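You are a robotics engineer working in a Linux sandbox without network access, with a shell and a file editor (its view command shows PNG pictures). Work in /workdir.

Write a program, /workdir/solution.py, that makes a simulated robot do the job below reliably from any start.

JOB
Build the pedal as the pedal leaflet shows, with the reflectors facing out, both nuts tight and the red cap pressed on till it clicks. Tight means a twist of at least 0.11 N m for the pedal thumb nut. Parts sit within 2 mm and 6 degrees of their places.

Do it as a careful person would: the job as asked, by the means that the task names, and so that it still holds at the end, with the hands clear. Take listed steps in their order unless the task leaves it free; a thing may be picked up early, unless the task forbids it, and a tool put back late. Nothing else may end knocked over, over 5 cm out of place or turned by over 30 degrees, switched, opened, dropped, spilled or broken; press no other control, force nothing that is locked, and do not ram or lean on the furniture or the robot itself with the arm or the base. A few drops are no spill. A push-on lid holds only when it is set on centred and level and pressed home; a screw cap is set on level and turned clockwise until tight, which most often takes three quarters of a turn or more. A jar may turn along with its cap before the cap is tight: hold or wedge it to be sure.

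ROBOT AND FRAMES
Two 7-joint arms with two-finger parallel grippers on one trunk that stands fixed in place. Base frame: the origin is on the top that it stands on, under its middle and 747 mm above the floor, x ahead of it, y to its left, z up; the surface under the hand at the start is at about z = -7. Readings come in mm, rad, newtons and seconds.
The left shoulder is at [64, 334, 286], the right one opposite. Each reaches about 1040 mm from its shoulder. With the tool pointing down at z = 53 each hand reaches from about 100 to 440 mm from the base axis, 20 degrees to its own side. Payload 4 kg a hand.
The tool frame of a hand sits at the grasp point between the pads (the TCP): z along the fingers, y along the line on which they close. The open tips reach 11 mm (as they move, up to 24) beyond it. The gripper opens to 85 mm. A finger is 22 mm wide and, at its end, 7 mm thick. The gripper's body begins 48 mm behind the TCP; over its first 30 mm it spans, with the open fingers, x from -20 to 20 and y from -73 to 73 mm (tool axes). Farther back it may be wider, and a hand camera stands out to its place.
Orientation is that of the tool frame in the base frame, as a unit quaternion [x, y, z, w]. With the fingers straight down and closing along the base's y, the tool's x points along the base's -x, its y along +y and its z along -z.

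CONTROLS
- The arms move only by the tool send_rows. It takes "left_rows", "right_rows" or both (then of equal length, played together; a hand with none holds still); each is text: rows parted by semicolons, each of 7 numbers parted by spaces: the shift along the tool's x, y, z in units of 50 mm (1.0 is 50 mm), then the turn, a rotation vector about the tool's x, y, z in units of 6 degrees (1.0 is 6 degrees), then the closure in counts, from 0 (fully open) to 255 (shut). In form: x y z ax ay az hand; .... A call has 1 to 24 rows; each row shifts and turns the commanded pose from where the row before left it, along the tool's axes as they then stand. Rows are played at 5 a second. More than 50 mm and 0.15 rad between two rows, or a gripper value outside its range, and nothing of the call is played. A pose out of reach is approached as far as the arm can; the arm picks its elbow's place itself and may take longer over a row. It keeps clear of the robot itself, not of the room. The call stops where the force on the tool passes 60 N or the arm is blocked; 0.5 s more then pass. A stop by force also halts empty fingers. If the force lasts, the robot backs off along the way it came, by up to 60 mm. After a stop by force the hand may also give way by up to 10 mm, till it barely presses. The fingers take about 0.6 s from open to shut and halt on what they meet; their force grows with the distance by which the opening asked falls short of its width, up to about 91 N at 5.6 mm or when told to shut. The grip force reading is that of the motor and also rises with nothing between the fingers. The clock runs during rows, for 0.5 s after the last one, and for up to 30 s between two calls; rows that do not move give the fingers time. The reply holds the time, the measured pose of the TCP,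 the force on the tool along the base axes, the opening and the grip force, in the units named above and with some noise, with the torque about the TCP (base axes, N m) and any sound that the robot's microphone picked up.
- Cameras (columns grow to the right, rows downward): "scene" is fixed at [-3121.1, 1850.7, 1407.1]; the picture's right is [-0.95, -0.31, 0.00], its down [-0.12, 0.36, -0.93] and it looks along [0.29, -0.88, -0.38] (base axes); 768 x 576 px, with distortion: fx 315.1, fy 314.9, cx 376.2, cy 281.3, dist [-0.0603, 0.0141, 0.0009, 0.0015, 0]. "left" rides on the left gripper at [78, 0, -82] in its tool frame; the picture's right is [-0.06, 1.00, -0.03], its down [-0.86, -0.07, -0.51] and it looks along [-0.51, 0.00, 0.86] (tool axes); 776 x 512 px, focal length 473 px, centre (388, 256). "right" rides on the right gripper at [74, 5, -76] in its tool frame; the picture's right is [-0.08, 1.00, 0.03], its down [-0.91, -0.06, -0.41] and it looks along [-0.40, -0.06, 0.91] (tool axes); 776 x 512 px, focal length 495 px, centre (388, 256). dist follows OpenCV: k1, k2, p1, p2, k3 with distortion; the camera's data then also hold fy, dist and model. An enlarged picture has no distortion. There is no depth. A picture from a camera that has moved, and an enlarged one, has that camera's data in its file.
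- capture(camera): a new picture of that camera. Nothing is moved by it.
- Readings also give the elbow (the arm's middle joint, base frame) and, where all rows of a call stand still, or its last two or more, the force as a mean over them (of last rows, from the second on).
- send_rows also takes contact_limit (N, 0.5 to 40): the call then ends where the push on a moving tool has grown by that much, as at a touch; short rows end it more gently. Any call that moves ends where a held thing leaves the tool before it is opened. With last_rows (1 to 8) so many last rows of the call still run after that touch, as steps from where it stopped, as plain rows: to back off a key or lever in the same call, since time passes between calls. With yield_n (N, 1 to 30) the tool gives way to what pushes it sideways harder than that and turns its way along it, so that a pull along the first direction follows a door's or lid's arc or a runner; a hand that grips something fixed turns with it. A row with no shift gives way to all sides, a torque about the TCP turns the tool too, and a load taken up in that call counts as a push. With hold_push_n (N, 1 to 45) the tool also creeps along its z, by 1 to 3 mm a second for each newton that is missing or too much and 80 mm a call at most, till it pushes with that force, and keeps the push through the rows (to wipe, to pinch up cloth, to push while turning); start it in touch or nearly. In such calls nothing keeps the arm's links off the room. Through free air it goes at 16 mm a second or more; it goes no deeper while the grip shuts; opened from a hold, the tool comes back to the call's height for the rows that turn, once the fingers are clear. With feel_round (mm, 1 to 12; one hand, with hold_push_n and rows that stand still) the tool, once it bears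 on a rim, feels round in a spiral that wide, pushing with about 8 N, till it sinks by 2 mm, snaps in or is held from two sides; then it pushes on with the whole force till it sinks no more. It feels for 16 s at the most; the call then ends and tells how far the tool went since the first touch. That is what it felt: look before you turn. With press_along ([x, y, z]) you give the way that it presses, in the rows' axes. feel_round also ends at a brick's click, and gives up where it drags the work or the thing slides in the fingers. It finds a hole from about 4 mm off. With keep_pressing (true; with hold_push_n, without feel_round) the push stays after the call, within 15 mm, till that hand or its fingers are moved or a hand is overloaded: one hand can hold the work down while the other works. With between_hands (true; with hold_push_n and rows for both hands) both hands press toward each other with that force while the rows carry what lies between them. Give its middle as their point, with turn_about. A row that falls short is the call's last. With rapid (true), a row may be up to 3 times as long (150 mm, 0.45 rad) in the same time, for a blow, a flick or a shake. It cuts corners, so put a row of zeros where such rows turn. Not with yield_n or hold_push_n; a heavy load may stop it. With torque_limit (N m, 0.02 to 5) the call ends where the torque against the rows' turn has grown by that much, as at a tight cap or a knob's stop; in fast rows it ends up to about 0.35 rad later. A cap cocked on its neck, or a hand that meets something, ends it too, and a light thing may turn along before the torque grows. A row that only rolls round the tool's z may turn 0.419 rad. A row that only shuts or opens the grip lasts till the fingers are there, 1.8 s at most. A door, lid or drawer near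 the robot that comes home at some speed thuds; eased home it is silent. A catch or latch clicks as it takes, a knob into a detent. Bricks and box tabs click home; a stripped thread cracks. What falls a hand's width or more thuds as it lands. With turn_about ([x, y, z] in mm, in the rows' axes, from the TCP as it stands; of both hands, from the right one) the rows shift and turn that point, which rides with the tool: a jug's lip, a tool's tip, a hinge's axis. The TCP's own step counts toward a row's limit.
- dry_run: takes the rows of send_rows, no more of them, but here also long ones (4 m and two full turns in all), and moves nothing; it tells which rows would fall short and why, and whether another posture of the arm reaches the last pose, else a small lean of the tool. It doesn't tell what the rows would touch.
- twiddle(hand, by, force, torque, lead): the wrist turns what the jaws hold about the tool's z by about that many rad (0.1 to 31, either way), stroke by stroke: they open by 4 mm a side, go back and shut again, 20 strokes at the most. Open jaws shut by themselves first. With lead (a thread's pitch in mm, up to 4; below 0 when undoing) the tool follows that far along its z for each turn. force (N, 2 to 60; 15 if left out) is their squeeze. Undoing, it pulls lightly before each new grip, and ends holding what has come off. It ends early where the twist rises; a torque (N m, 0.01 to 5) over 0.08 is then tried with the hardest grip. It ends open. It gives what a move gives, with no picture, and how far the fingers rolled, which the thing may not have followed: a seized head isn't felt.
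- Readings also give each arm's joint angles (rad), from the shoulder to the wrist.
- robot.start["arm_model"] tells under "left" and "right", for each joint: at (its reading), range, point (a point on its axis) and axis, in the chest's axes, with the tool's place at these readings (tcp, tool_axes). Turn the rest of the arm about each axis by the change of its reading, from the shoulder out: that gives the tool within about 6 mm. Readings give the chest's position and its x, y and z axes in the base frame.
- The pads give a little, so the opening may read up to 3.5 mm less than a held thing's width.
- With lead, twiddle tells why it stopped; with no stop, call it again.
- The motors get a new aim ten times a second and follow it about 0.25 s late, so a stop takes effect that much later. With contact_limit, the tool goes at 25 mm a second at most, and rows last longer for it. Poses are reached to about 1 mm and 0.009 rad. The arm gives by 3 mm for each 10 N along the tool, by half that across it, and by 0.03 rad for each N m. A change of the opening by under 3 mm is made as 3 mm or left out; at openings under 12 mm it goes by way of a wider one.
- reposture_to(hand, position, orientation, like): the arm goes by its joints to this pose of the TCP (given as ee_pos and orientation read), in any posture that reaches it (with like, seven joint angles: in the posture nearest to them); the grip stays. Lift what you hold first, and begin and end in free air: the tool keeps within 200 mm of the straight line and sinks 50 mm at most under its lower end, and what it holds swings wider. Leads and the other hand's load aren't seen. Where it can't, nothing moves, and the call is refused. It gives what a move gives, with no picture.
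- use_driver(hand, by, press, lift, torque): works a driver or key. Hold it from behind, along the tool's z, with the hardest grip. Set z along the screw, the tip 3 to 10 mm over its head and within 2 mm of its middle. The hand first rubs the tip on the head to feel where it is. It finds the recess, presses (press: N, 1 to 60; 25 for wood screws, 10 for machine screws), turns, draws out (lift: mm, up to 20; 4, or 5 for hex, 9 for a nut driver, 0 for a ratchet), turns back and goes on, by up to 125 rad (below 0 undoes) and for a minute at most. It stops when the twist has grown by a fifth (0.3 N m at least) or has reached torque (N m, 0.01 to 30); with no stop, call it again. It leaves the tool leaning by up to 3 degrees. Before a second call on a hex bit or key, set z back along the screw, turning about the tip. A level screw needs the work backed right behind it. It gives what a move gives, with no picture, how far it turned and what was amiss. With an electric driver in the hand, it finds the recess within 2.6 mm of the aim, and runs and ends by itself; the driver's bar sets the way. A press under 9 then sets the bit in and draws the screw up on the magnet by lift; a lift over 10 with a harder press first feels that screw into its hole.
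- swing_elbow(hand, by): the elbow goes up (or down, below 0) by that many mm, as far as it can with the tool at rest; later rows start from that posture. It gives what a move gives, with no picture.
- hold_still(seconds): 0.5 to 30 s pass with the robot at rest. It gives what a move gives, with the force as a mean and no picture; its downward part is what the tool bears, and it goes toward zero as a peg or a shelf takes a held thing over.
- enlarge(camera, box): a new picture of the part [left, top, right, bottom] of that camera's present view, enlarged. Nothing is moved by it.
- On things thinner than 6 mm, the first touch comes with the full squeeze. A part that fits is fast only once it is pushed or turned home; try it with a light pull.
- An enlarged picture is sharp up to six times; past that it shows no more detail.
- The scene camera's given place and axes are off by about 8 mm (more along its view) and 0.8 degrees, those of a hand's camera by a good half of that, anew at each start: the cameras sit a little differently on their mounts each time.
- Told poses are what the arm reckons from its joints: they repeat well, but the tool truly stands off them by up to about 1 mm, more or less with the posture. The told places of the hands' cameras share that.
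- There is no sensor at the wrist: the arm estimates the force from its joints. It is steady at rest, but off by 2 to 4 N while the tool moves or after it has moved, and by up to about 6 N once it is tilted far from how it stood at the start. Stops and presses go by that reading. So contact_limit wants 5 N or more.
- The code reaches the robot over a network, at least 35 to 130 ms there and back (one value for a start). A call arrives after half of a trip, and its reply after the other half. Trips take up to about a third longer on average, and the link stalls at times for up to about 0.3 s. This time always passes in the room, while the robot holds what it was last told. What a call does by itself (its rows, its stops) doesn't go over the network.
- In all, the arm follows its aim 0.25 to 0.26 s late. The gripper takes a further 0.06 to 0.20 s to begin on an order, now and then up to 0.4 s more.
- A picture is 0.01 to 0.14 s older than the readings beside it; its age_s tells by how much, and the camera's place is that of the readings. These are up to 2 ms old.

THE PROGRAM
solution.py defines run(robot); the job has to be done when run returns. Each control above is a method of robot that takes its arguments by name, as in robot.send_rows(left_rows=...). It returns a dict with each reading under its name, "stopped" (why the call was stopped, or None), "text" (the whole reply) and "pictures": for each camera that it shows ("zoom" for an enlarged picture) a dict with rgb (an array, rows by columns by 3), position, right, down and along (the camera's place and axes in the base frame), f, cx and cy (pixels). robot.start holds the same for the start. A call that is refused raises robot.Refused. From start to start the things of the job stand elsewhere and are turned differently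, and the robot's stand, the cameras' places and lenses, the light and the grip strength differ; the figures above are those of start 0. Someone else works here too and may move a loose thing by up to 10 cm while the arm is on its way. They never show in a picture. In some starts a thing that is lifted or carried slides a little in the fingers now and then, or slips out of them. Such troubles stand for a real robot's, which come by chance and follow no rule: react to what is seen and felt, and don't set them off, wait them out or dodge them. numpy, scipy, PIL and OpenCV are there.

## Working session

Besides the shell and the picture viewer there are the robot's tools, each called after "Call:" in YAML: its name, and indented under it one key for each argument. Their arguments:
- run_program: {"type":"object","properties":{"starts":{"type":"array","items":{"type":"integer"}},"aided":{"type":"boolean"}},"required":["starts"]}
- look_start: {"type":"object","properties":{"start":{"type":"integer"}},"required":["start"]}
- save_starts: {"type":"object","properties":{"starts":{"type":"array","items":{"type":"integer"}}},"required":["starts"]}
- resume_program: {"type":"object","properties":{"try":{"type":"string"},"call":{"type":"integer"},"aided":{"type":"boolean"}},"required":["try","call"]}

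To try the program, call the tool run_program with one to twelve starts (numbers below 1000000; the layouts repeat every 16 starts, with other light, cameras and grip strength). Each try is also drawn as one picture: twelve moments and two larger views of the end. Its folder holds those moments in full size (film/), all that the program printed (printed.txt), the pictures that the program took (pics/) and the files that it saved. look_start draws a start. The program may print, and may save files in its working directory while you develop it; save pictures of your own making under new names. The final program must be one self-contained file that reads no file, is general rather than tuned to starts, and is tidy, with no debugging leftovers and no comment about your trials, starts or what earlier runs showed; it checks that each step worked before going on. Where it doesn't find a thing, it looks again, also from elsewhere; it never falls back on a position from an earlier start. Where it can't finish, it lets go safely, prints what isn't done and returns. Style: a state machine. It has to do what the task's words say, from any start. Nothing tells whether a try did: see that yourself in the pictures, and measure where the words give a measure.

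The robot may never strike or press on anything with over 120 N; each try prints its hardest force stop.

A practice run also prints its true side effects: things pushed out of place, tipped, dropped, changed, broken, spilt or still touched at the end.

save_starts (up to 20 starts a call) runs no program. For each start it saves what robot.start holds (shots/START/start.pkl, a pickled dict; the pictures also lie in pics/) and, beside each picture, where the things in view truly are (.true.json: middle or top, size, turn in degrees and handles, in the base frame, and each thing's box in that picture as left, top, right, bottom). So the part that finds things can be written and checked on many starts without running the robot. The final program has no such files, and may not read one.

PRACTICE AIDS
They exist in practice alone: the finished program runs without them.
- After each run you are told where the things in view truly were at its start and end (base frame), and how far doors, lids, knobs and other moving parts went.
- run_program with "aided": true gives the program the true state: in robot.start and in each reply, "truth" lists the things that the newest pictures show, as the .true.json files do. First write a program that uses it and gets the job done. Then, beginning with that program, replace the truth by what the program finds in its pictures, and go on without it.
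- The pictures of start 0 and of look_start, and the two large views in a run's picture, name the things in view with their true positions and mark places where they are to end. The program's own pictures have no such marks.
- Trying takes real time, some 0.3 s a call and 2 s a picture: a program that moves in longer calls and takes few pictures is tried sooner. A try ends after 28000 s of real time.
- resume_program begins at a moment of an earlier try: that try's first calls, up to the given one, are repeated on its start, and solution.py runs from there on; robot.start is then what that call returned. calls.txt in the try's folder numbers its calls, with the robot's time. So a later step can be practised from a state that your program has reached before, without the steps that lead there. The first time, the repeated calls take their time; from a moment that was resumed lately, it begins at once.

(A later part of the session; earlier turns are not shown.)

View /workdir/v/a.png

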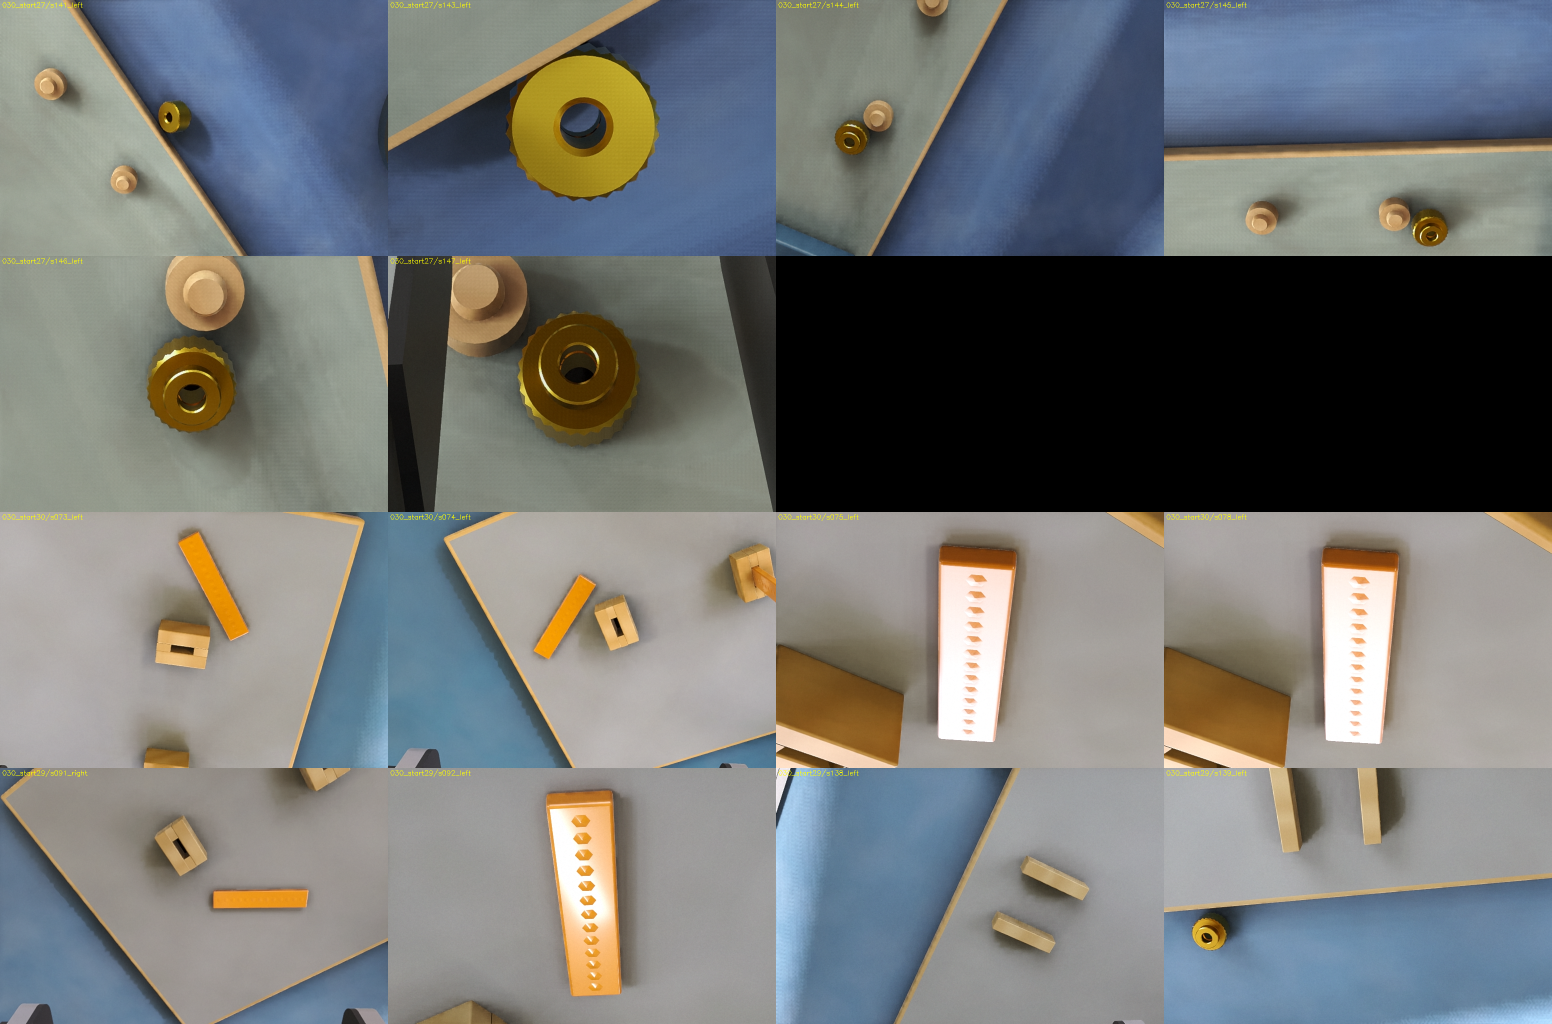

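```bash
cd /workdir && cat dev.py && sed -n '/^class Shape/,$p' src/a_geom.py && sed -n '1,/^def fit_camera_to_fingers/p' src/c_fit.py && sed -n '/^def colours_of/,/^class/p' src/e_find.py
```

```text
import glob,functools,pickle,json,sys,time
for _f in sorted(glob.glob('/workdir/src/*.py')): exec(compile(open(_f).read(),_f,'exec'))
from dv import load,shots
from mont import mont
class FH:
    def __init__(s,name): s.name=name; s.correction=np.eye(4); s.told_mount=None; s.white=np.full(3,130.)
    mount=property(lambda s:s.told_mount@s.correction)
def views(run):
    S=shots(run); H={n:FH(n) for n in ('left','right')}; V=[]
    for n in H:
        M=[inv(frame(d[n+'_ee_pos'],Rotation.from_quat(d[n+'_orientation']).as_matrix()))@camera_pose(d['pic']) for d in S if d['hand']==n]
        if M: H[n].told_mount=frame(np.median([m[:3,3] for m in M],0),Rotation.from_matrix([m[:3,:3] for m in M]).mean().as_matrix())
    for d in S:
        v=View(d['pic'],H[d['hand']],d[d['hand']+'_finger_gap']); v.d=d; V.append(v)
    return V,H
def draw(view,items,k=1,im=None,crop=None,screens=()):
    im=cv2.resize(view.rgb[:,:,::-1],None,fx=k,fy=k,interpolation=cv2.INTER_CUBIC) if im is None else im
    allp=[]
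    for shape,pose in items:
        ch,w=Sight(view,shape,lambda x:inv(view.camera)@pose,screens).visible(None)
        P=(view.project(carry(pose,shape.points[ch]))+.5)*k-.5; allp+=list(P)
        for p in P: cv2.circle(im,(int(p[0]*16),int(p[1]*16)),12,(0,255,0),-1,cv2.LINE_AA,4)
    if crop and allp:
        c=(np.min(allp,0)+np.max(allp,0))/2; r=max(np.ptp(allp,axis=0).max()/2*1.25,20)
        M=np.array([[crop/2/r,0,crop/2-c[0]*crop/2/r],[0,crop/2/r,crop/2-c[1]*crop/2/r]]); im=cv2.warpAffine(im,M,(crop,crop),flags=cv2.INTER_AREA)
    return im
def rectify(view,pose,xr,yr,res,grid=True,gain=1):
    xs=np.arange(xr[0],xr[1],1/res);ys=np.arange(yr[1],yr[0],-1/res)
    G=np.stack([*np.meshgrid(xs,ys),np.zeros((len(ys),len(xs)))],-1)
    im=np.ascontiguousarray(sample(view.rgb,view.project(carry(pose,G)))[:,:,::-1])
    if gain!=1: im=(255*(im/255.)**(1/gain)).astype(np.uint8)
    if grid:
        st=1 if res>=12 else 5
        for x in range(int(np.ceil(xr[0]/st))*st,int(xr[1])+1,st):
            for y in range(int(np.ceil(yr[0]/st))*st,int(yr[1])+1,st):
                p=(int(round((x-xr[0])*res)),int(round((yr[1]-y)*res))); big=x%(5*st)==0 and y%(5*st)==0
                cv2.circle(im,p,2 if big else 0,(0,255,255) if big else (0,255,0),-1)
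                if big: cv2.putText(im,'%d,%d'%(x,y),(p[0]+2,p[1]-2),0,.33,(0,255,255))
    return im
KN={'pedal bearing':BEARING,'pedal barrel':BARREL,'rubber tread block':BLOCK,'pedal reflector':REFLECTOR,'pedal end plate':PLATE,'pedal thumb nut':NUT,'dust cap':CAP}
def oldbench(r,noise=0.):
    C,J,s,T=pickle.load(open('/workdir/CAL.pkl','rb'))[r]; V,H=views(r)
    for n in H: H[n].correction=C[n]@correction_of(noise*np.random.normal(size=6)*[.3,.3,.3,.12,.12,.12])
    b=Bench(J@frame(np.array([0,55,-41.2])*s),s,np.array([[0,0],[60,330],[60,-330.]])); b.jig=J
    for h in H.values(): h.white=b.board_colour([v for v in V if v.hand is h])
    b.map_table(V); return b,V,T
def crops(V,p,n=4,r=45,size=220):
    p=np.array(p,float); out=[]
    for v in sorted([v for v in V if v.shows(p[None])[0]],key=lambda v:np.linalg.norm(v.camera[:3,3]-p)/v.focal)[:n]:
        c=v.project(p); k=size/2/(r*v.focal/np.linalg.norm(v.camera[:3,3]-p))
        out.append(cv2.warpAffine(np.ascontiguousarray(v.rgb[:,:,::-1]),np.array([[k,0,size/2-k*c[0]],[0,k,size/2-k*c[1]]]),(size,size),flags=cv2.INTER_CUBIC))
    return out+[np.zeros((size,size,3),np.uint8)]*(n-len(out))
def jobrun(run):
    """states and views of a dev run"""
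    G=globals(); G.setdefault('Spy',type('Spy',(),{}))
    if 'thaw' not in G: s=open('/workdir/devjob.py').read(); exec(s[s.index('KINDS ='):s.index('STATES =')],G)
    S=pickle.load(open(f'runs/{run}/states.pkl','rb'))
    def at(pic):
        st=[x for x in S if x[1]<=pic][-1]; st=st if st[2]!='survey' else S[S.index(st)+1]
        j=object.__new__(Job); vars(j).update(thaw(st[3],None,{})); j.state=st[2]; return j
    def view(pic,job):
        d=load(glob.glob(f'runs/{run}/s{pic:03d}_*.pkl')[0]); v=View(d['pic'],[h for h in job.hands if h.name==d['hand']][0],d[d['hand']+'_finger_gap']); v.d=d; return v
    return S,at,view
class Shape:
    """A rigid thing: points along its edges, and the convex solids that can hide them."""

    def __init__(self, spacing):
        self.spacing = spacing
        self.points, self.tangents, self.side_a, self.side_b = (np.zeros((0, 3)) for _ in range(4))
        self.crease = np.zeros(0)
        self.solids, self.corners = [], []

    def edge(self, start, end, side_a, side_b, crease=1.0):
        """An edge between two faces; crease is its weight where it is not on the outline."""
        start, end = np.asarray(start, float), np.asarray(end, float)
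        count = max(1, round(np.linalg.norm(end - start) / self.spacing))
        along = (np.arange(count)[:, None] + 0.5) / count
        self.points = np.r_[self.points, start + along * (end - start)]
        self.tangents = np.r_[self.tangents, [unit(end - start)] * count]
        self.side_a = np.r_[self.side_a, [side_a] * count]
        self.side_b = np.r_[self.side_b, [side_b] * count]
        self.crease = np.r_[self.crease, [crease] * count]
        return self

    def mark(self, outline, z, facing=1, weight=1.0):
        """A closed line on a level face: a hole's rim or a change of colour."""
        for a, b in zip(outline, np.roll(outline, -1, 0)):
            self.edge([*a, z], [*b, z], facing * Z, facing * Z, weight)
        return self

    @staticmethod
    def walls(outline, z0, z1, top):
        low = np.c_[outline, np.full(len(outline), z0)]
        high = np.c_[outline if top is None else top, np.full(len(outline), z1)]
        return low, high, unit(np.cross(np.roll(low, -1, 0) - low, high - low))

    def wire(self, outline, z0, z1, top=None, creases=(1.0, 1.0, 1.0)):
        """The edges of a prism or frustum; creases weigh its foot, side and top edges."""
        low, high, normals = self.walls(outline, z0, z1, top)
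        for i in range(len(low)):
            if creases[0] is not None:
                self.edge(low[i - 1], low[i], normals[i - 1], -Z, creases[0])
            if creases[2] is not None:
                self.edge(high[i - 1], high[i], normals[i - 1], Z, creases[2])
            sharp = normals[i - 1] @ normals[i] < 0.8
            self.edge(low[i], high[i], normals[i - 1], normals[i], creases[1] * sharp)
        return self

    def bulk(self, outline, z0, z1, top=None):
        low, high, normals = self.walls(outline, z0, z1, top)
        self.corners.append(np.r_[low, high])
        self.solids.append(np.r_[np.c_[normals, -np.sum(normals * low, 1)],
                                 [[0, 0, -1, z0], [0, 0, 1, -z1]]])
        return self

    def solid(self, outline, z0, z1, top=None, creases=(1.0, 1.0, 1.0)):
        return self.wire(outline, z0, z1, top, creases).bulk(outline, z0, z1, top)

    def weights(self, eye):
        """How well each edge point should show from the eye, hiding aside."""
        rays = eye - self.points
        a = np.sum(rays * self.side_a, 1) > 0
        b = np.sum(rays * self.side_b, 1) > 0
        return np.where(a != b, 1.0, self.crease * (a & b))

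    def hides(self, points, eye, margin):
        """Which of the points the solids, swollen by the margin, hide from the eye."""
        hidden = np.zeros(len(points), bool)
        for planes in self.solids:
            at_point = points @ planes[:, :3].T + planes[:, 3] - margin
            at_eye = planes[:, :3] @ eye + planes[:, 3] - margin
            change = at_point - at_eye
            crossing = at_point / np.where(np.abs(change) < 1e-9, 1e-9, change)
            enter = np.where(at_point > 0, np.where(at_eye > 0, 2, crossing), 0).max(1)
            leave = np.where((at_eye > 0) & (at_point <= 0), crossing, 1).min(1)
            hidden |= enter < leave
        return hidden

    def distance(self, points):
        """A lower bound of the points' distances from the solids; negative inside."""
        return np.min([(points @ p[:, :3].T + p[:, 3]).max(1) for p in self.solids], 0)


# --------------------------------------------------------------------------- pictures and edge fitting


class View:
    """One picture of a hand camera. The hand's correction turns the told camera into the true one."""

    def __init__(self, picture, hand, gap):
        self.hand, self.gap = hand, gap
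        self.rgb = np.ascontiguousarray(picture["rgb"])
        self.focal = float(picture["f"])
        self.centre = np.array([picture["cx"], picture["cy"]], float) - 0.5
        self.size = np.array(self.rgb.shape[1::-1])
        self.told = camera_pose(picture)
        self.tone = np.log(cv2.GaussianBlur(self.rgb.astype(np.float32), (0, 0), 0.7) + 40)

    @property
    def camera(self):
        return self.told @ self.hand.correction

    @property
    def tool(self):
        return self.told @ inv(self.hand.told_mount)

    def pixels(self, in_camera):
        return self.centre + self.focal * in_camera[..., :2] / np.maximum(in_camera[..., 2:], 1.0)

    def project(self, points):
        return self.pixels(carry(inv(self.camera), points))

    def holds(self, pixels, border=3):
        return np.all((pixels > border) & (pixels < self.size - 1 - border), -1)

    def fingers(self):
        return jaws_shape(round(self.gap * 2) / 2), self.tool

    def shows(self, points):
        """Which points of the base frame lie in the picture and clear of the fingers."""
        jaws, tool = self.fingers()
        hidden = jaws.hides(carry(inv(tool), points), self.hand.mount[:3, 3], 1.0)
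        return self.holds(self.project(points)) & ~hidden


def camera_pose(picture):
    axes = np.array([picture["right"], picture["down"], picture["along"]], float).T
    return frame(picture["position"], Rotation.from_matrix(axes).as_matrix())


def sample(image, pixels):
    return cv2.remap(image, pixels.astype(np.float32), None, cv2.INTER_LINEAR,
                     borderMode=cv2.BORDER_REPLICATE)


class Sight:
    """A shape in one view; place(x) gives its pose in the camera for the unknowns x."""

    def __init__(self, view, shape, place, screens=()):
        self.view, self.shape, self.place = view, shape, place
        self.screens = [(other, inv(pose) @ view.camera) for other, pose in screens]

    def visible(self, x):
        pose = self.place(x)
        eye = inv(pose)[:3, 3]
        weights = self.shape.weights(eye)
        chosen = np.flatnonzero(weights)
        points = carry(pose, self.shape.points[chosen])
        tangents = unit(self.shape.tangents[chosen] @ pose[:3, :3].T)
        across = np.linalg.norm(np.cross(tangents, unit(points)), axis=1)
        keep = (points[:, 2] > 20) & self.view.holds(self.view.pixels(points), 6) & (across > 0.15)
        keep &= ~self.shape.hides(self.shape.points[chosen], eye, -0.05)
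        for other, from_camera in self.screens:
            keep &= ~other.hides(carry(from_camera, points), from_camera[:3, 3], -0.1)
        return chosen[keep], (weights[chosen] * across)[keep]

    def scan(self, x, sigma, offsets):
        """Edge strength across each visible edge point, at offsets given in mm at the thing.

        Returns the strengths, how each point moves across its edge with x (mm per sigma),
        the points' weights and the size of a pixel there."""
        chosen, weights = self.visible(x)
        if len(chosen) < 3:
            return None
        view, own = self.view, self.shape.points[chosen]
        pose = self.place(x)
        points = carry(pose, own)
        pixels, grain = view.pixels(points), points[:, 2] / view.focal
        along = unit(view.pixels(carry(pose, own + 0.1 * self.shape.tangents[chosen])) - pixels)
        normal = along[:, ::-1] * [1, -1]
        moved = [view.pixels(carry(self.place(x + 0.01 * step), own)) - pixels for step in np.diag(sigma)]
        slopes = 100 * np.sum(np.array(moved) * normal, 2).T * grain[:, None]
        line = pixels[:, None] + (offsets / grain[:, None])[..., None] * normal[:, None]
        half = np.maximum(1.0, 0.7 * (offsets[1] - offsets[0]) / grain)[:, None, None] * normal[:, None]
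        rise = sum(sample(view.tone, line + half + k * along[:, None])
                   - sample(view.tone, line - half + k * along[:, None]) for k in (-1.5, 0, 1.5)) / 3
        drift = sample(view.tone, line + along[:, None]) - sample(view.tone, line - along[:, None])
        return np.maximum(contrast(rise) - contrast(drift), 0), slopes, weights, grain


def contrast(change):
    """The size of a change of tone; a change of hue counts double, as shadows have little of it."""
    grey = change.mean(-1, keepdims=True)
    return np.sqrt(grey[..., 0] ** 2 + 4 * np.mean((change - grey) ** 2, -1))


def scan_all(sights, x, sigma, offsets):
    scans = [s for s in (sight.scan(x, sigma, offsets) for sight in sights) if s is not None]
    return [np.concatenate(part) for part in zip(*scans)] if scans else None


def search_step(sights, x, sigma, reach):
    """The change of x, within about reach mm, that lays the most edge points on edges."""
    offsets = np.linspace(-1.4 * reach, 1.4 * reach, 57)
    scan = scan_all(sights, x, sigma, offsets)
    if scan is None:
        return np.zeros(len(x))
    strength, slopes, weights, _ = (part[::1 + len(scan[0]) // 500] for part in scan)
    merit = (strength / (strength + 0.1) * weights[:, None]).astype(np.float32)
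    merit[:, [0, -1]] = merit.mean(1, keepdims=True)
    random = np.random.default_rng(0)
    stiffness = np.eye(len(x)) + slopes.T @ slopes / len(slopes) * len(x) * (1.6 / reach) ** 2
    spread = np.linalg.cholesky(inv(stiffness))
    best, rows = np.zeros((1, len(x))), np.arange(len(merit))
    for width, blur in ((1.0, 2.0), (0.4, 1.2), (0.15, 0.7)):
        tries = best[random.integers(len(best), size=900)] + width * random.normal(size=(900, len(x))) @ spread.T
        tries = np.r_[best, tries]
        columns = np.rint((tries @ slopes.T - offsets[0]) / (offsets[1] - offsets[0]))
        soft = cv2.GaussianBlur(merit, (13, 1), blur)
        scores = soft[rows, np.clip(columns, 0, len(offsets) - 1).astype(int)].mean(1)
        best = tries[np.argsort(0.001 * np.sum(tries ** 2, 1) - scores)[:12]]
    return best[0] * sigma


def nearest_edges(strength, offsets, expected, tolerance):
    """For each edge point, the offset and strength of the likeliest edge near the expected offset."""
    before, here, after = strength[:, :-2], strength[:, 1:-1], strength[:, 2:]
    peak = (here >= before) & (here > after)
    shift = np.clip(0.5 * (before - after) / np.minimum(before - 2 * here + after, -1e-9), -0.5, 0.5)
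    place = offsets[1:-1] + shift * (offsets[1] - offsets[0])
    merit = peak * here / (here + 0.3) * np.exp(-0.5 * ((place - expected[:, None]) / tolerance[:, None]) ** 2)
    pick = np.arange(len(merit)), merit.argmax(1)
    return place[pick], here[pick] * peak[pick]


def fit(sights, guess, sigma, reach, start=None):
    """Fit the unknowns to the edges in the pictures. Returns them and the share of edges found."""
    guess, sigma = np.array(guess, float), np.array(sigma, float)
    x = np.array(guess if start is None else start, float)
    while reach > 0.9:
        x += search_step(sights, x, sigma, reach)
        reach /= 3
    quality, doubt = 0.0, 0.15 if len({sight.view for sight in sights}) == 1 else 0.35
    for slack in (2.0, 1.0):
        grain = max(np.linalg.norm(carry(s.place(x), s.shape.points.mean(0))) / s.view.focal for s in sights)
        offsets = np.linspace(-1, 1, 49) * max(1.2, 5 * grain)
        scan = scan_all(sights, x, sigma, offsets)
        if scan is None:
            return x, 0.0
        strength, slopes, weights, grains = scan
        tolerance = slack * np.hypot(doubt, 0.8 * grains)
        step = np.zeros(len(x))
        for _ in range(5):
            place, found = nearest_edges(strength, offsets, slopes @ step, tolerance)
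            agree = found ** 2 / (found ** 2 + 0.05 ** 2) / (1 + ((place - slopes @ step) / tolerance) ** 4)
            trust = 0.3 * weights * agree / tolerance ** 2
            step = np.linalg.solve((slopes.T * trust) @ slopes + np.eye(len(x)),
                                   slopes.T @ (trust * place) - (x - guess) / sigma)
        x += step * sigma
        quality = np.sum(weights * agree) / (np.sum(weights) + 5)
    return x, quality


def nudged(pose, x, pivot=(0, 0, 0)):
    """The pose shifted by x[:3] and turned about its own pivot by x[3:6], along the outer axes."""
    middle = carry(pose, pivot)
    return frame(middle + x[:3], spin(x[3:6])) @ frame(-middle) @ pose


def fit_pose(views, shape, pose, sigma, reach, screens=(), pivot=(0, 0, 0), scale=1.0, axes=np.eye(4)):
    """Refine a thing's pose; sigma counts along the given axes. Returns the pose and the fit's quality.

    Its size is left a little free, lest a small error in that be read as a large one in distance."""
    local = inv(axes) @ pose

    def place(x, back):
        return back @ nudged(local, x, pivot) @ frame(-x[6] * np.array(pivot)) @ grow(scale * (1 + x[6]))

    sights = [Sight(view, shape, functools.partial(place, back=inv(view.camera) @ axes), [view.fingers(), *screens])
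              for view in views]
    x, quality = fit(sights, np.zeros(7), np.maximum([*sigma, 0.012], 1e-3), reach)
    return axes @ nudged(local, x, pivot), quality


CAMERA_SIGMA = np.array([3.0, 3.0, 6.0, 0.3, 0.3, 0.3])


def correction_of(x):
    return frame(x[:3], spin(x[3:6]))


def finger_sights(views):
    """Both finger pads in each view. The unknowns correct the camera, then each view's opening."""
    def place(x, index, side):
        gap = views[index].gap + x[6 + index]
        mount = views[index].hand.told_mount @ correction_of(x)
        return inv(mount) @ frame([0, side * (gap / 2 + 3.95), tip_reach(gap)])

    sights = [Sight(view, STRIP, functools.partial(place, index=index, side=side))
              for index, view in enumerate(views) for side in (-1, 1)]
    return sights, np.r_[CAMERA_SIGMA, [0.25] * len(views)]


def fit_camera_to_fingers(views):
def colours_of(rgb, white):
    """How much each pixel has of each colour class; white is the board's colour in that camera."""
    red, green, blue = np.moveaxis(np.log(rgb / np.float32(white) + 0.06), -1, 0)
    warmth = red - blue
    is_red = ramp(red - green - 0.2 * (green - blue), 0.5, 0.75)
    is_amber = ramp(warmth, 0.6, 0.95) * (1 - is_red)
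    is_black = ramp(np.maximum(red, blue), -0.45, -0.75) * ramp(np.abs(warmth), 0.35, 0.15)
    is_blue = ramp(warmth, -0.1, -0.35)
    is_navy = is_blue * ramp(red + blue - 2 * green, 0.05, 0.3)
    return np.stack([is_amber, is_red, is_black, is_blue, is_navy], -1)


def edges_of(rgb):
    """Edges, at half the size, as vectors of up to unit length along twice the angle of their normals."""
    tone = np.log(rgb + np.float32(40)) @ np.float32(2 * np.eye(3) - 1 / 3)
    dx, dy = (cv2.Sobel(tone, -1, *order, scale=0.25) for order in ((1, 0), (0, 1)))
    xx, yy, xy = (halved(np.einsum("ijk,ijk->ij", a, b) / 3) for a, b in ((dx, dx), (dy, dy), (dx, dy)))
    return np.stack([xx - yy, 2 * xy], -1) / (xx + yy + 0.11 ** 2)[..., None]


def halved(image):
    return cv2.resize(image, None, fx=0.5, fy=0.5, interpolation=cv2.INTER_AREA)


def level_grid(low, high, cell, z):
    xs, ys = np.meshgrid(*(np.arange(a, b, cell) for a, b in zip(low, high)))
    return np.stack([xs, ys, np.full_like(xs, z)], -1)


class Stack:
```

```bash
cd /workdir && wc -l src/*.py && cat src/h_job.py
```

```text
  176 src/a_geom.py
  205 src/b_shapes.py
  240 src/c_fit.py
  227 src/d_hand.py
  175 src/e_find.py
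  229 src/f_bench.py
  207 src/g_plan.py
  482 src/h_job.py
 1941 total


# --------------------------------------------------------------------------- the job

# Where the tool stands to look over its half of the bench: x, y toward its own side, z and pitch.
OUTLOOKS = [(280, 470, 340, 22), (260, 400, 310, 5), (280, 280, 340, 22),
            (260, 210, 310, 5), (280, 90, 340, 22), (260, 20, 310, 5)]
SQUEEZE = 4.0
NUT_TIGHT, NUT_PITCH = 0.11, 0.8
SURE = 0.3
PATIENCE = 45


class State(enum.Enum):
    SURVEY = "learn the cameras, the board, the jig and the loose parts"
    CHOOSE = "choose a part for the leaflet's next step"
    SEARCH = "look over the whole bench again"
    INSPECT = "look closely at a doubtful part from two sides"
    PICK = "take the part"
    SET_DOWN = "stand the part on the board, to take it in another way"
    CARRY = "bring the part over its seat and measure both"
    INSERT = "feel the part into its seat and let go"
    CHECK = "see whether the part is home"
    PRESS = "press the part home with the finger tips"
    SQUARE = "set a tread block or the barrel straight"
    TIGHTEN = "screw a nut down"
    RECOVER = "get clear after a mishap"
    WITHDRAW = "take the hands away"
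    DONE = "stop"


class Job:
    """The state machine. Each state is a method of the same name that returns the next state."""

    def __init__(self, robot):
        self.robot = robot
        self.hands = [Hand(robot, "right"), Hand(robot, "left")]
        self.hand = self.hands[1]
        self.bench = None
        self.steps = list(LEAFLET)
        self.mistaken, self.sweeps = [], 0
        self.part = self.grasp = self.held = None
        self.begin_step()

    def begin_step(self):
        self.visits = dict.fromkeys(State, 0)
        self.failed = []
        self.placed = self.fastened = False

    @property
    def step(self):
        return self.steps[0]

    def run(self, state=State.SURVEY):
        while state is not State.DONE:
            self.visits[state] += 1
            if sum(self.visits.values()) > PATIENCE:
                state = State.WITHDRAW
            state = self.attempt(getattr(self, state.name.lower())) or State.RECOVER
        if self.steps:
            print("Not done:", ", ".join(step.title for step in self.steps))
        else:
            print("The pedal is built.")

    def attempt(self, action):
        try:
            return action()
        except (Trouble, self.robot.Refused) as trouble:
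            print(f"{action.__name__}: {trouble}")
            return None

    # ---- getting about

    def terrain(self):
        return Terrain(self.bench, self.bench.pedal() + self.bench.loose)

    def load(self):
        """Points of the held part in the tool frame."""
        return np.zeros((0, 3)) if self.held is None else self.bench.points(Part(self.step.kind, self.held))

    def lift(self):
        hand = self.hand
        if self.bench is None:
            clear = raised(hand.aim, max(0, SAFE_HEIGHT - hand.aim[2, 3]))
        else:
            clear = self.terrain().aloft(hand.aim, self.load())
        if self.placed and self.held is not None:
            if hand.approach(clear, 5, 15):
                self.let_go()
                raise Trouble(f"the {self.step.title} won't come off the jig")
            self.placed = False
        elif clear[2, 3] > hand.aim[2, 3] + 2:
            hand.go(clear, step=15, slack=np.inf)

    def travel(self, goal, rise=0.0):
        """Bring the working hand over a pose that it can sink to, at least that high and clear of everything."""
        hand, terrain, load = self.hand, self.terrain(), self.load()
        for twisted in sorted({hand.is_twisted(), True}):
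            if twisted:
                hand.go(*terrain.way(hand, hand.resting(np.clip(bearing_of(hand.wrist(hand.aim)), -55, 55)), load))
                hand.straighten()
            way = terrain.way(hand, raised(goal, rise), load)
            if hand.can_follow([*way, goal]):
                return hand.go(*way)
        hand.barred.append(goal)
        raise Trouble(f"the {hand.name} arm can't follow the planned way")

    def park(self):
        if self.bench is None:
            self.lift()
            self.hand.go(self.hand.parking)
        else:
            self.travel(self.hand.parking)
        if abs(self.hand.joints[2]) > 0.8:
            self.hand.straighten()

    def use(self, hand):
        """One hand works at a time; the other waits beside its shoulder."""
        if hand is not self.hand:
            self.park()
        self.hand = hand

    def effort(self, hand, pose):
        """What it costs a hand to take up a pose."""
        return hand.strain(pose) + abs(hand.wound_heading(pose) - hand.wound_heading(hand.aim, hand.joints[6])) / 40

    def viewpoint(self, hand, place, headings=range(0, 360, 30)):
        """The easiest upright pose from which a hand's camera sees a place, at one of the headings if it can."""
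        terrain, options = self.terrain(), []
        for heading, ahead, rise in itertools.product({*headings, *range(0, 360, 30)}, (0, 60, 120), (0, 60)):
            pose = raised(terrain.aloft(frame(place, tool_rotation(heading)) @ frame(ahead * X)), rise)
            amiss = np.abs(wrap(np.array(headings) - heading)).min()
            options.append((self.effort(hand, pose) + (ahead + rise) / 8 + amiss, pose))
        options.sort(key=lambda option: option[0])
        return next((option for option in options if terrain.headroom(option[1], 85, roomy=True) > 0), (np.inf, None))

    def stand_over(self, place, headings=range(0, 360, 30)):
        cost, pose = self.viewpoint(self.hand, place, headings)
        if not np.isfinite(cost):
            raise Trouble(f"the {self.hand.name} hand can't get to where it should look")
        self.travel(pose)

    def at_seat(self, x, z, gap):
        """A hand and its upright pose with the finger tips at a place on the jig, closing across the rods' line."""
        along = bearing_of(self.bench.jig[:3, 0])
        place = carry(self.bench.sized(self.bench.jig), [x, 0, z]) + tip_reach(gap) * Z
        options = [(hand, frame(place, tool_rotation(heading))) for hand in self.hands for heading in (along, along + 180)]
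        hand, pose = min(options, key=lambda option: self.effort(*option) + 8 * (option[0] is not self.hand))
        self.use(hand)
        return hand, pose

    # ---- looking

    def sweep(self, hand):
        """Pictures of a hand's half of the bench; each round takes them from other places."""
        self.use(hand)
        self.lift()
        hand.open_to(85)
        heading, aside = [(0, 0), (25, -45), (-25, 45)][self.sweeps // 2 % 3]
        self.sweeps += 1
        views = []
        for x, y, z, pitch in OUTLOOKS:
            hand.go(frame([x, hand.side * y + aside, z], tool_rotation(heading, pitch)))
            views.append(hand.capture())
        return views

    def look_round(self, place, points):
        """Two close views of some points, from sides that lie well apart."""
        self.hand.open_to(85)
        self.stand_over(place)
        first = self.hand.zoom(points)
        self.stand_over(place, heading_of(self.hand.aim) + np.arange(120, 241, 30))
        return [first, self.hand.zoom(points)]

    def look_at_jig(self):
        """A close view in which the jig is measured anew. If it has gone, it is looked for from higher up."""
        hand, bench = self.hand, self.bench
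        carried = [] if self.held is None else [Part(self.step.kind, hand.pose @ self.held)]
        view = hand.zoom(np.concatenate([bench.points(part) for part in bench.pedal() + carried]))
        if bench.follow_jig(view, carried):
            return view
        views = []
        for aside in (-90, 90):
            self.travel(frame([260, bench.jig[1, 3] + aside, SAFE_HEIGHT], tool_rotation(0, 12)))
            views.append(hand.capture())
        bench.find_jig(views)
        raise Trouble("the jig was not where it had been")

    def sight_load(self, view):
        seen = self.bench.find_in_hand(view, self.step.kind, self.held)
        if not self.hand.grips(self.grasp.width):
            raise Trouble(f"the {self.step.kind.name} has left the fingers")
        if seen.merit > 0.15:
            self.held = seen.pose

    def take_stock(self, views):
        self.bench.take_stock(views, [step.kind for step in self.steps], self.mistaken)

    def update(self, seen):
        """Replace the chosen part by a newer sighting of it."""
        self.bench.loose = [part for part in self.bench.loose if part is not self.part] + [seen]
        self.part = seen

    # ---- states

    def survey(self):
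        self.bench, far, fingers = None, {}, {}
        for hand in self.hands:
            far[hand] = self.sweep(hand)
            fingers[hand] = far[hand][-1:]
            for gap in (50, 20):
                hand.open_to(gap)
                fingers[hand].append(hand.capture())
            hand.correction = fit_camera_to_fingers(fingers[hand])
        views = sum(far.values(), [])
        board, scale, quality = find_board(views)
        if quality < SURE:
            raise Trouble("the board is not to be seen")
        bench = Bench(board, scale, [np.zeros(2)] + [hand.shoulder[:2] for hand in self.hands])
        for hand in self.hands:
            hand.white = bench.board_colour(far[hand])
        bench.map_table(views)
        bench.find_jig(views)
        self.bench, fits = bench, []
        for hand in self.hands[::-1]:
            self.use(hand)
            near = self.look_round(bench.jig[:3, 3] + 140 * Z, bench.points(Part(JIG, bench.jig)))
            hand.correction, *fitted = fit_camera_to_bench(fingers[hand], far[hand] + near, board, bench.jig, scale)
            fits.append(fitted)
        boards, jigs, scales = zip(*fits)
        bench.board, bench.jig, bench.scale = halfway(*boards), halfway(*jigs), np.mean(scales)
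        self.take_stock(views)
        return State.CHOOSE

    def choose(self):
        if not self.steps:
            return State.WITHDRAW
        parts = [part for part in self.bench.loose if part.kind is self.step.kind]
        if not parts:
            return State.SEARCH
        self.part = best_of(parts)
        return State.PICK if self.part.upright and self.part.merit > SURE and not self.failed else State.INSPECT

    def search(self):
        views = sum((self.sweep(hand) for hand in sorted(self.hands, key=lambda hand: hand is not self.hand)), [])
        self.bench.find_jig(views)
        self.take_stock(views)
        return State.CHOOSE

    def inspect(self):
        bench, place = self.bench, self.bench.middle(self.part)
        self.use(min(self.hands, key=lambda hand: self.viewpoint(hand, place)[0] + 4 * (hand is not self.hand)))
        seen = bench.study(self.look_round(place, box_points(place - [45, 45, 10], place + [45, 45, 30], 90)), self.part)
        if seen.merit > SURE and not bench.crowds(seen, self.part):
            self.update(seen)
            return State.PICK
        print(f"inspect: no {self.part.kind.name} is where one was thought to be")
        self.mistaken.append(self.part)
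        return State.SEARCH

    def pick(self):
        bench, planned = self.bench, self.part
        grasp = self.grasp = plan_grasp(planned, bench.seat(self.step), bench, self.hands, self.failed)
        hand, held = grasp.hand, inv(grasp.pose) @ planned.pose
        self.failed.append(grasp)
        self.use(hand)
        hand.counts = counts_of(grasp.opening)
        self.travel(grasp.pose)
        if grasp.pose[2, 2] > -0.98:
            hand.go(raised(grasp.pose, 55), step=20)
        views = [hand.zoom(bench.points(planned))]
        seen = bench.confirm(views[0], planned)
        if seen.merit < SURE:
            self.failed.pop()
            return State.INSPECT
        self.update(seen)
        if np.linalg.norm(bench.points(seen) - bench.points(planned), axis=1).max() > 3:
            self.failed.pop()
            return State.PICK
        hand.go(raised(seen.pose @ inv(held), 22 + planned.kind.size[2] / 4), step=20)
        views.append(hand.zoom(bench.points(seen)))
        seen = bench.refine(views, seen, 1, 0.5, 0, 1.5, bench.pedal())
        if bench.refine(views[1:], seen, 0.3, 0.3, 0, 0, bench.pedal()).merit < SURE / 2:
            raise Trouble(f"the {seen.kind.name} is no longer under the fingers")
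        goal = seen.pose @ inv(held)
        if hand.approach(raised(goal, -1.5 * (grasp.purchase < 4)), 5, 8) and hand.miss(goal) > 3:
            raise Trouble(f"the fingers met something on their way to the {seen.kind.name}")
        offset = carry(inv(hand.pose), goal[:3, 3]) * [1, 0, 1]
        hand.open_to(grasp.width - SQUEEZE)
        if not hand.grips(grasp.width):
            raise Trouble(f"the fingers closed to {hand.gap:.1f} mm, not on the {seen.kind.name}")
        self.held = frame(offset) @ held
        self.lift()
        if not hand.grips(grasp.width):
            self.held = None
            raise Trouble(f"the {seen.kind.name} slipped out as it was lifted")
        self.failed.pop()
        bench.loose.remove(self.part)
        return State.CARRY if grasp.to_seat else State.SET_DOWN

    def let_go(self):
        self.hand.open_to(self.grasp.width + 8)
        self.held = None
        self.lift()

    def set_down(self):
        hand, bench, kind = self.hand, self.bench, self.step.kind
        self.sight_load(hand.zoom(carry(hand.pose, self.load())))
        spots = list(free_spots(bench, bench.pedal() + bench.loose))
        plan = setting_down(self.grasp, kind, self.held, bench.scale, self.terrain(), spots)
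        if plan is None:
            raise Trouble(f"there is no place to stand the {kind.name}")
        goal = plan[1]
        self.travel(goal)
        if hand.approach(raised(goal, 4), 5, 8):
            raise Trouble(f"something is in the way where the {kind.name} was to stand")
        hand.approach(raised(goal, -1), 1, 5)
        self.update(Part(kind, goal @ self.held, 1.0))
        self.let_go()
        return State.CHOOSE

    def carry(self):
        bench, grasp, step = self.bench, self.grasp, self.step
        plan = seating(grasp, step.kind, self.held, bench.seat(step), bench.scale, self.terrain())
        if plan:
            self.travel(plan[1])
            view = self.look_at_jig()
            self.sight_load(view)
            if step.kind is REFLECTOR:
                bench.follow_block(view, step.x, [Part(step.kind, view.tool @ self.held)])
            plan = seating(grasp, step.kind, self.held, bench.seat(step), bench.scale, self.terrain())
        if not plan:
            return State.SET_DOWN
        grasp.goal = plan[1]
        return State.INSERT

    def insert(self):
        hand, step, home, scale = self.hand, self.step, self.grasp.goal, self.bench.scale
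        entry = scale * (step.entry - step.z)
        last = max(scale * (step.rest - step.z), 1 - self.terrain().headroom(home, self.grasp.width, self.grasp.width + 8))
        hand.clicked, self.placed = False, True
        hand.go(raised(home, entry + 4), step=10)
        for level, pace, limit in ((max(entry - 6, last), 1, 7), (last, 4, 10)):
            for _ in range(3):
                above = hand.aim[2, 3] - home[2, 3]
                if above > level:
                    hand.approach(raised(hand.aim, level - 1 - above), pace, limit)
                stuck_at = hand.pose[2, 3] - home[2, 3]
                if stuck_at < level + 2:
                    break
                hand.push_down(12, 1, feel_round=3)
                if hand.pose[2, 3] - home[2, 3] > max(stuck_at - 1.5, level + 2):
                    raise Trouble(f"the {step.title} stops {stuck_at:.1f} mm above its seat")
        if step.kind is BARREL:
            self.push_over_bearing(home)
        self.let_go()
        return State.TIGHTEN if step.kind is NUT else State.PRESS if step.snug else State.CHECK

    def push_over_bearing(self, home):
        """Try places ever farther round the barrel's seat, till a firm push sends it down."""
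        hand = self.hand
        for count in range(12):
            aim = frame(0.45 * np.sqrt(count) * spin(137.5 * count * Z) @ X) @ home
            hand.play([raised(hand.aim, 2), raised(aim, 9.5)])
            if hand.approach(raised(aim, -1), 2, 7):
                hand.push_down(25, 1.6)
            if hand.pose[2, 3] - home[2, 3] < 3.5:
                return

    def check(self):
        bench, step = self.bench, self.step
        bench.loose = [part for part in bench.loose if part is not self.part]
        seat = bench.seat(step)
        self.hand.counts = counts_of(60)
        for aslant in (-1) ** self.visits[State.CHECK] * np.array([35, -35]):
            self.stand_over(seat[:3, 3], bearing_of(seat[:3, 0]) + aslant + np.array([0] if step.x else [0, 180]))
            view = self.look_at_jig()
            seen = bench.find_on_jig(view, step)
            if seen.merit > SURE:
                break
        else:
            print(f"check: the {step.title} is not on the jig")
            self.placed = False
            return State.SEARCH
        off = inv(bench.seat(step)) @ seen.pose
        right_way = off[0, 0] > 0 and off[2, 2] > 0
        leeway = min(1.0 + 0.5 * self.visits[State.CHECK], 2.5)
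        if right_way and off[2, 3] < leeway and (self.fastened or step.kind not in (NUT, CAP)):
            if step.kind is REFLECTOR and abs(bench.follow_block(view, step.x, [seen])) > 3.5:
                return State.SQUARE
            bench.fitted.append(Part(step.kind, inv(bench.jig) @ bench.seat(step)))
            print(f"The {self.steps.pop(0).title} is home.")
            self.begin_step()
            return State.CHOOSE
        print(f"check: the {step.title} stands {off[2, 3]:.1f} mm high" + ", the wrong way round" * (not right_way))
        remedy = State.TIGHTEN if step.kind is NUT else State.PRESS
        if step.snug and step.kind is not CAP and self.visits[remedy] < 5 * self.visits[State.INSERT]:
            return State.SQUARE
        if right_way and self.visits[remedy] < 2 * self.visits[State.INSERT]:
            return remedy
        if right_way and off[2, 3] < 2.5:
            return remedy if self.visits[remedy] < 5 else State.WITHDRAW
        self.update(seen)
        return State.PICK

    def press(self):
        step = self.step
        hand, goal = self.at_seat(1.1 * step.x, step.z + step.kind.size[2] - 1, step.straddle)
        self.travel(goal, step.entry - step.z + 8)
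        hand.open_to(step.straddle)
        if hand.approach(goal, 4, 7) or step.snug:
            hand.push_down(45 if step.snug or self.visits[State.PRESS] > 1 else 20, 3)
        self.fastened = hand.clicked
        self.lift()
        return State.CHECK

    def square(self):
        kind, x = (BLOCK, np.sign(self.step.x) * (ROD_X + 4)) if self.step.x else (BARREL, 0)
        width = self.bench.scale * kind.size[1]
        hand, goal = self.at_seat(x, BODY_TOP - 12, width)
        hand.counts = counts_of(width + 12)
        self.travel(goal)
        if hand.approach(goal, 5, 8):
            raise Trouble(f"the fingers met something beside the {kind.name}")
        hand.open_to(width - SQUEEZE)
        if kind is BARREL:
            hand.play([frame(1.6 * np.sin(np.pi * t) * spin(900 * t * Z) @ X) @ goal for t in np.linspace(0, 1, 24)])
        hand.open_to(width + 12)
        self.lift()
        return State.PRESS if kind is BARREL else State.CHECK

    def tighten(self):
        """Ask for twice the twist that is needed; less in a later round, in case the jig turns along."""
        torque = NUT_TIGHT * (2.0 if self.visits[State.TIGHTEN] == 1 else 1.4)
        gap = self.bench.scale * NUT.size[0] + 8
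        hand, grip = self.at_seat(self.step.x, SPINDLE_TOP + 0.5, gap)
        self.travel(grip)
        hand.open_to(gap)
        stops = 0
        for _ in range(8):
            if hand.approach(grip, 5, 8):
                raise Trouble("the fingers met something beside the nut")
            reply = hand.twiddle(by=1.5 if stops else 16, force=20, torque=torque, lead=NUT_PITCH)
            stops = stops + 1 if "torque asked" in (reply["stopped"] or "") else 0
            if stops == 2:
                break
        self.fastened = stops == 2
        self.lift()
        return State.CHECK

    def recover(self):
        hand = self.hand
        hand.forget_aim()
        if self.held is not None and hand.grips(self.grasp.width):
            self.lift()
            if self.visits[State.RECOVER] % 3:
                return State.CARRY
            self.failed.append(self.grasp)
            return State.SET_DOWN
        lost, self.held = self.held is not None, None
        hand.open_to(hand.gap + 10)
        self.lift()
        if self.bench is None or not (self.bench.loose or self.bench.fitted):
            return State.SURVEY
        return State.CHECK if self.placed or lost else State.CHOOSE

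    def withdraw(self):
        if self.held is not None:
            self.attempt(self.lift)
            self.attempt(self.set_down)
        if self.held is not None:
            self.attempt(self.lower_and_let_go)
        self.attempt(self.park)
        return State.DONE

    def lower_and_let_go(self):
        self.hand.approach(raised(self.hand.aim, self.bench.table_z - self.hand.aim[2, 3]), 5, 6)
        self.let_go()


def run(robot):
    Job(robot).run()
```

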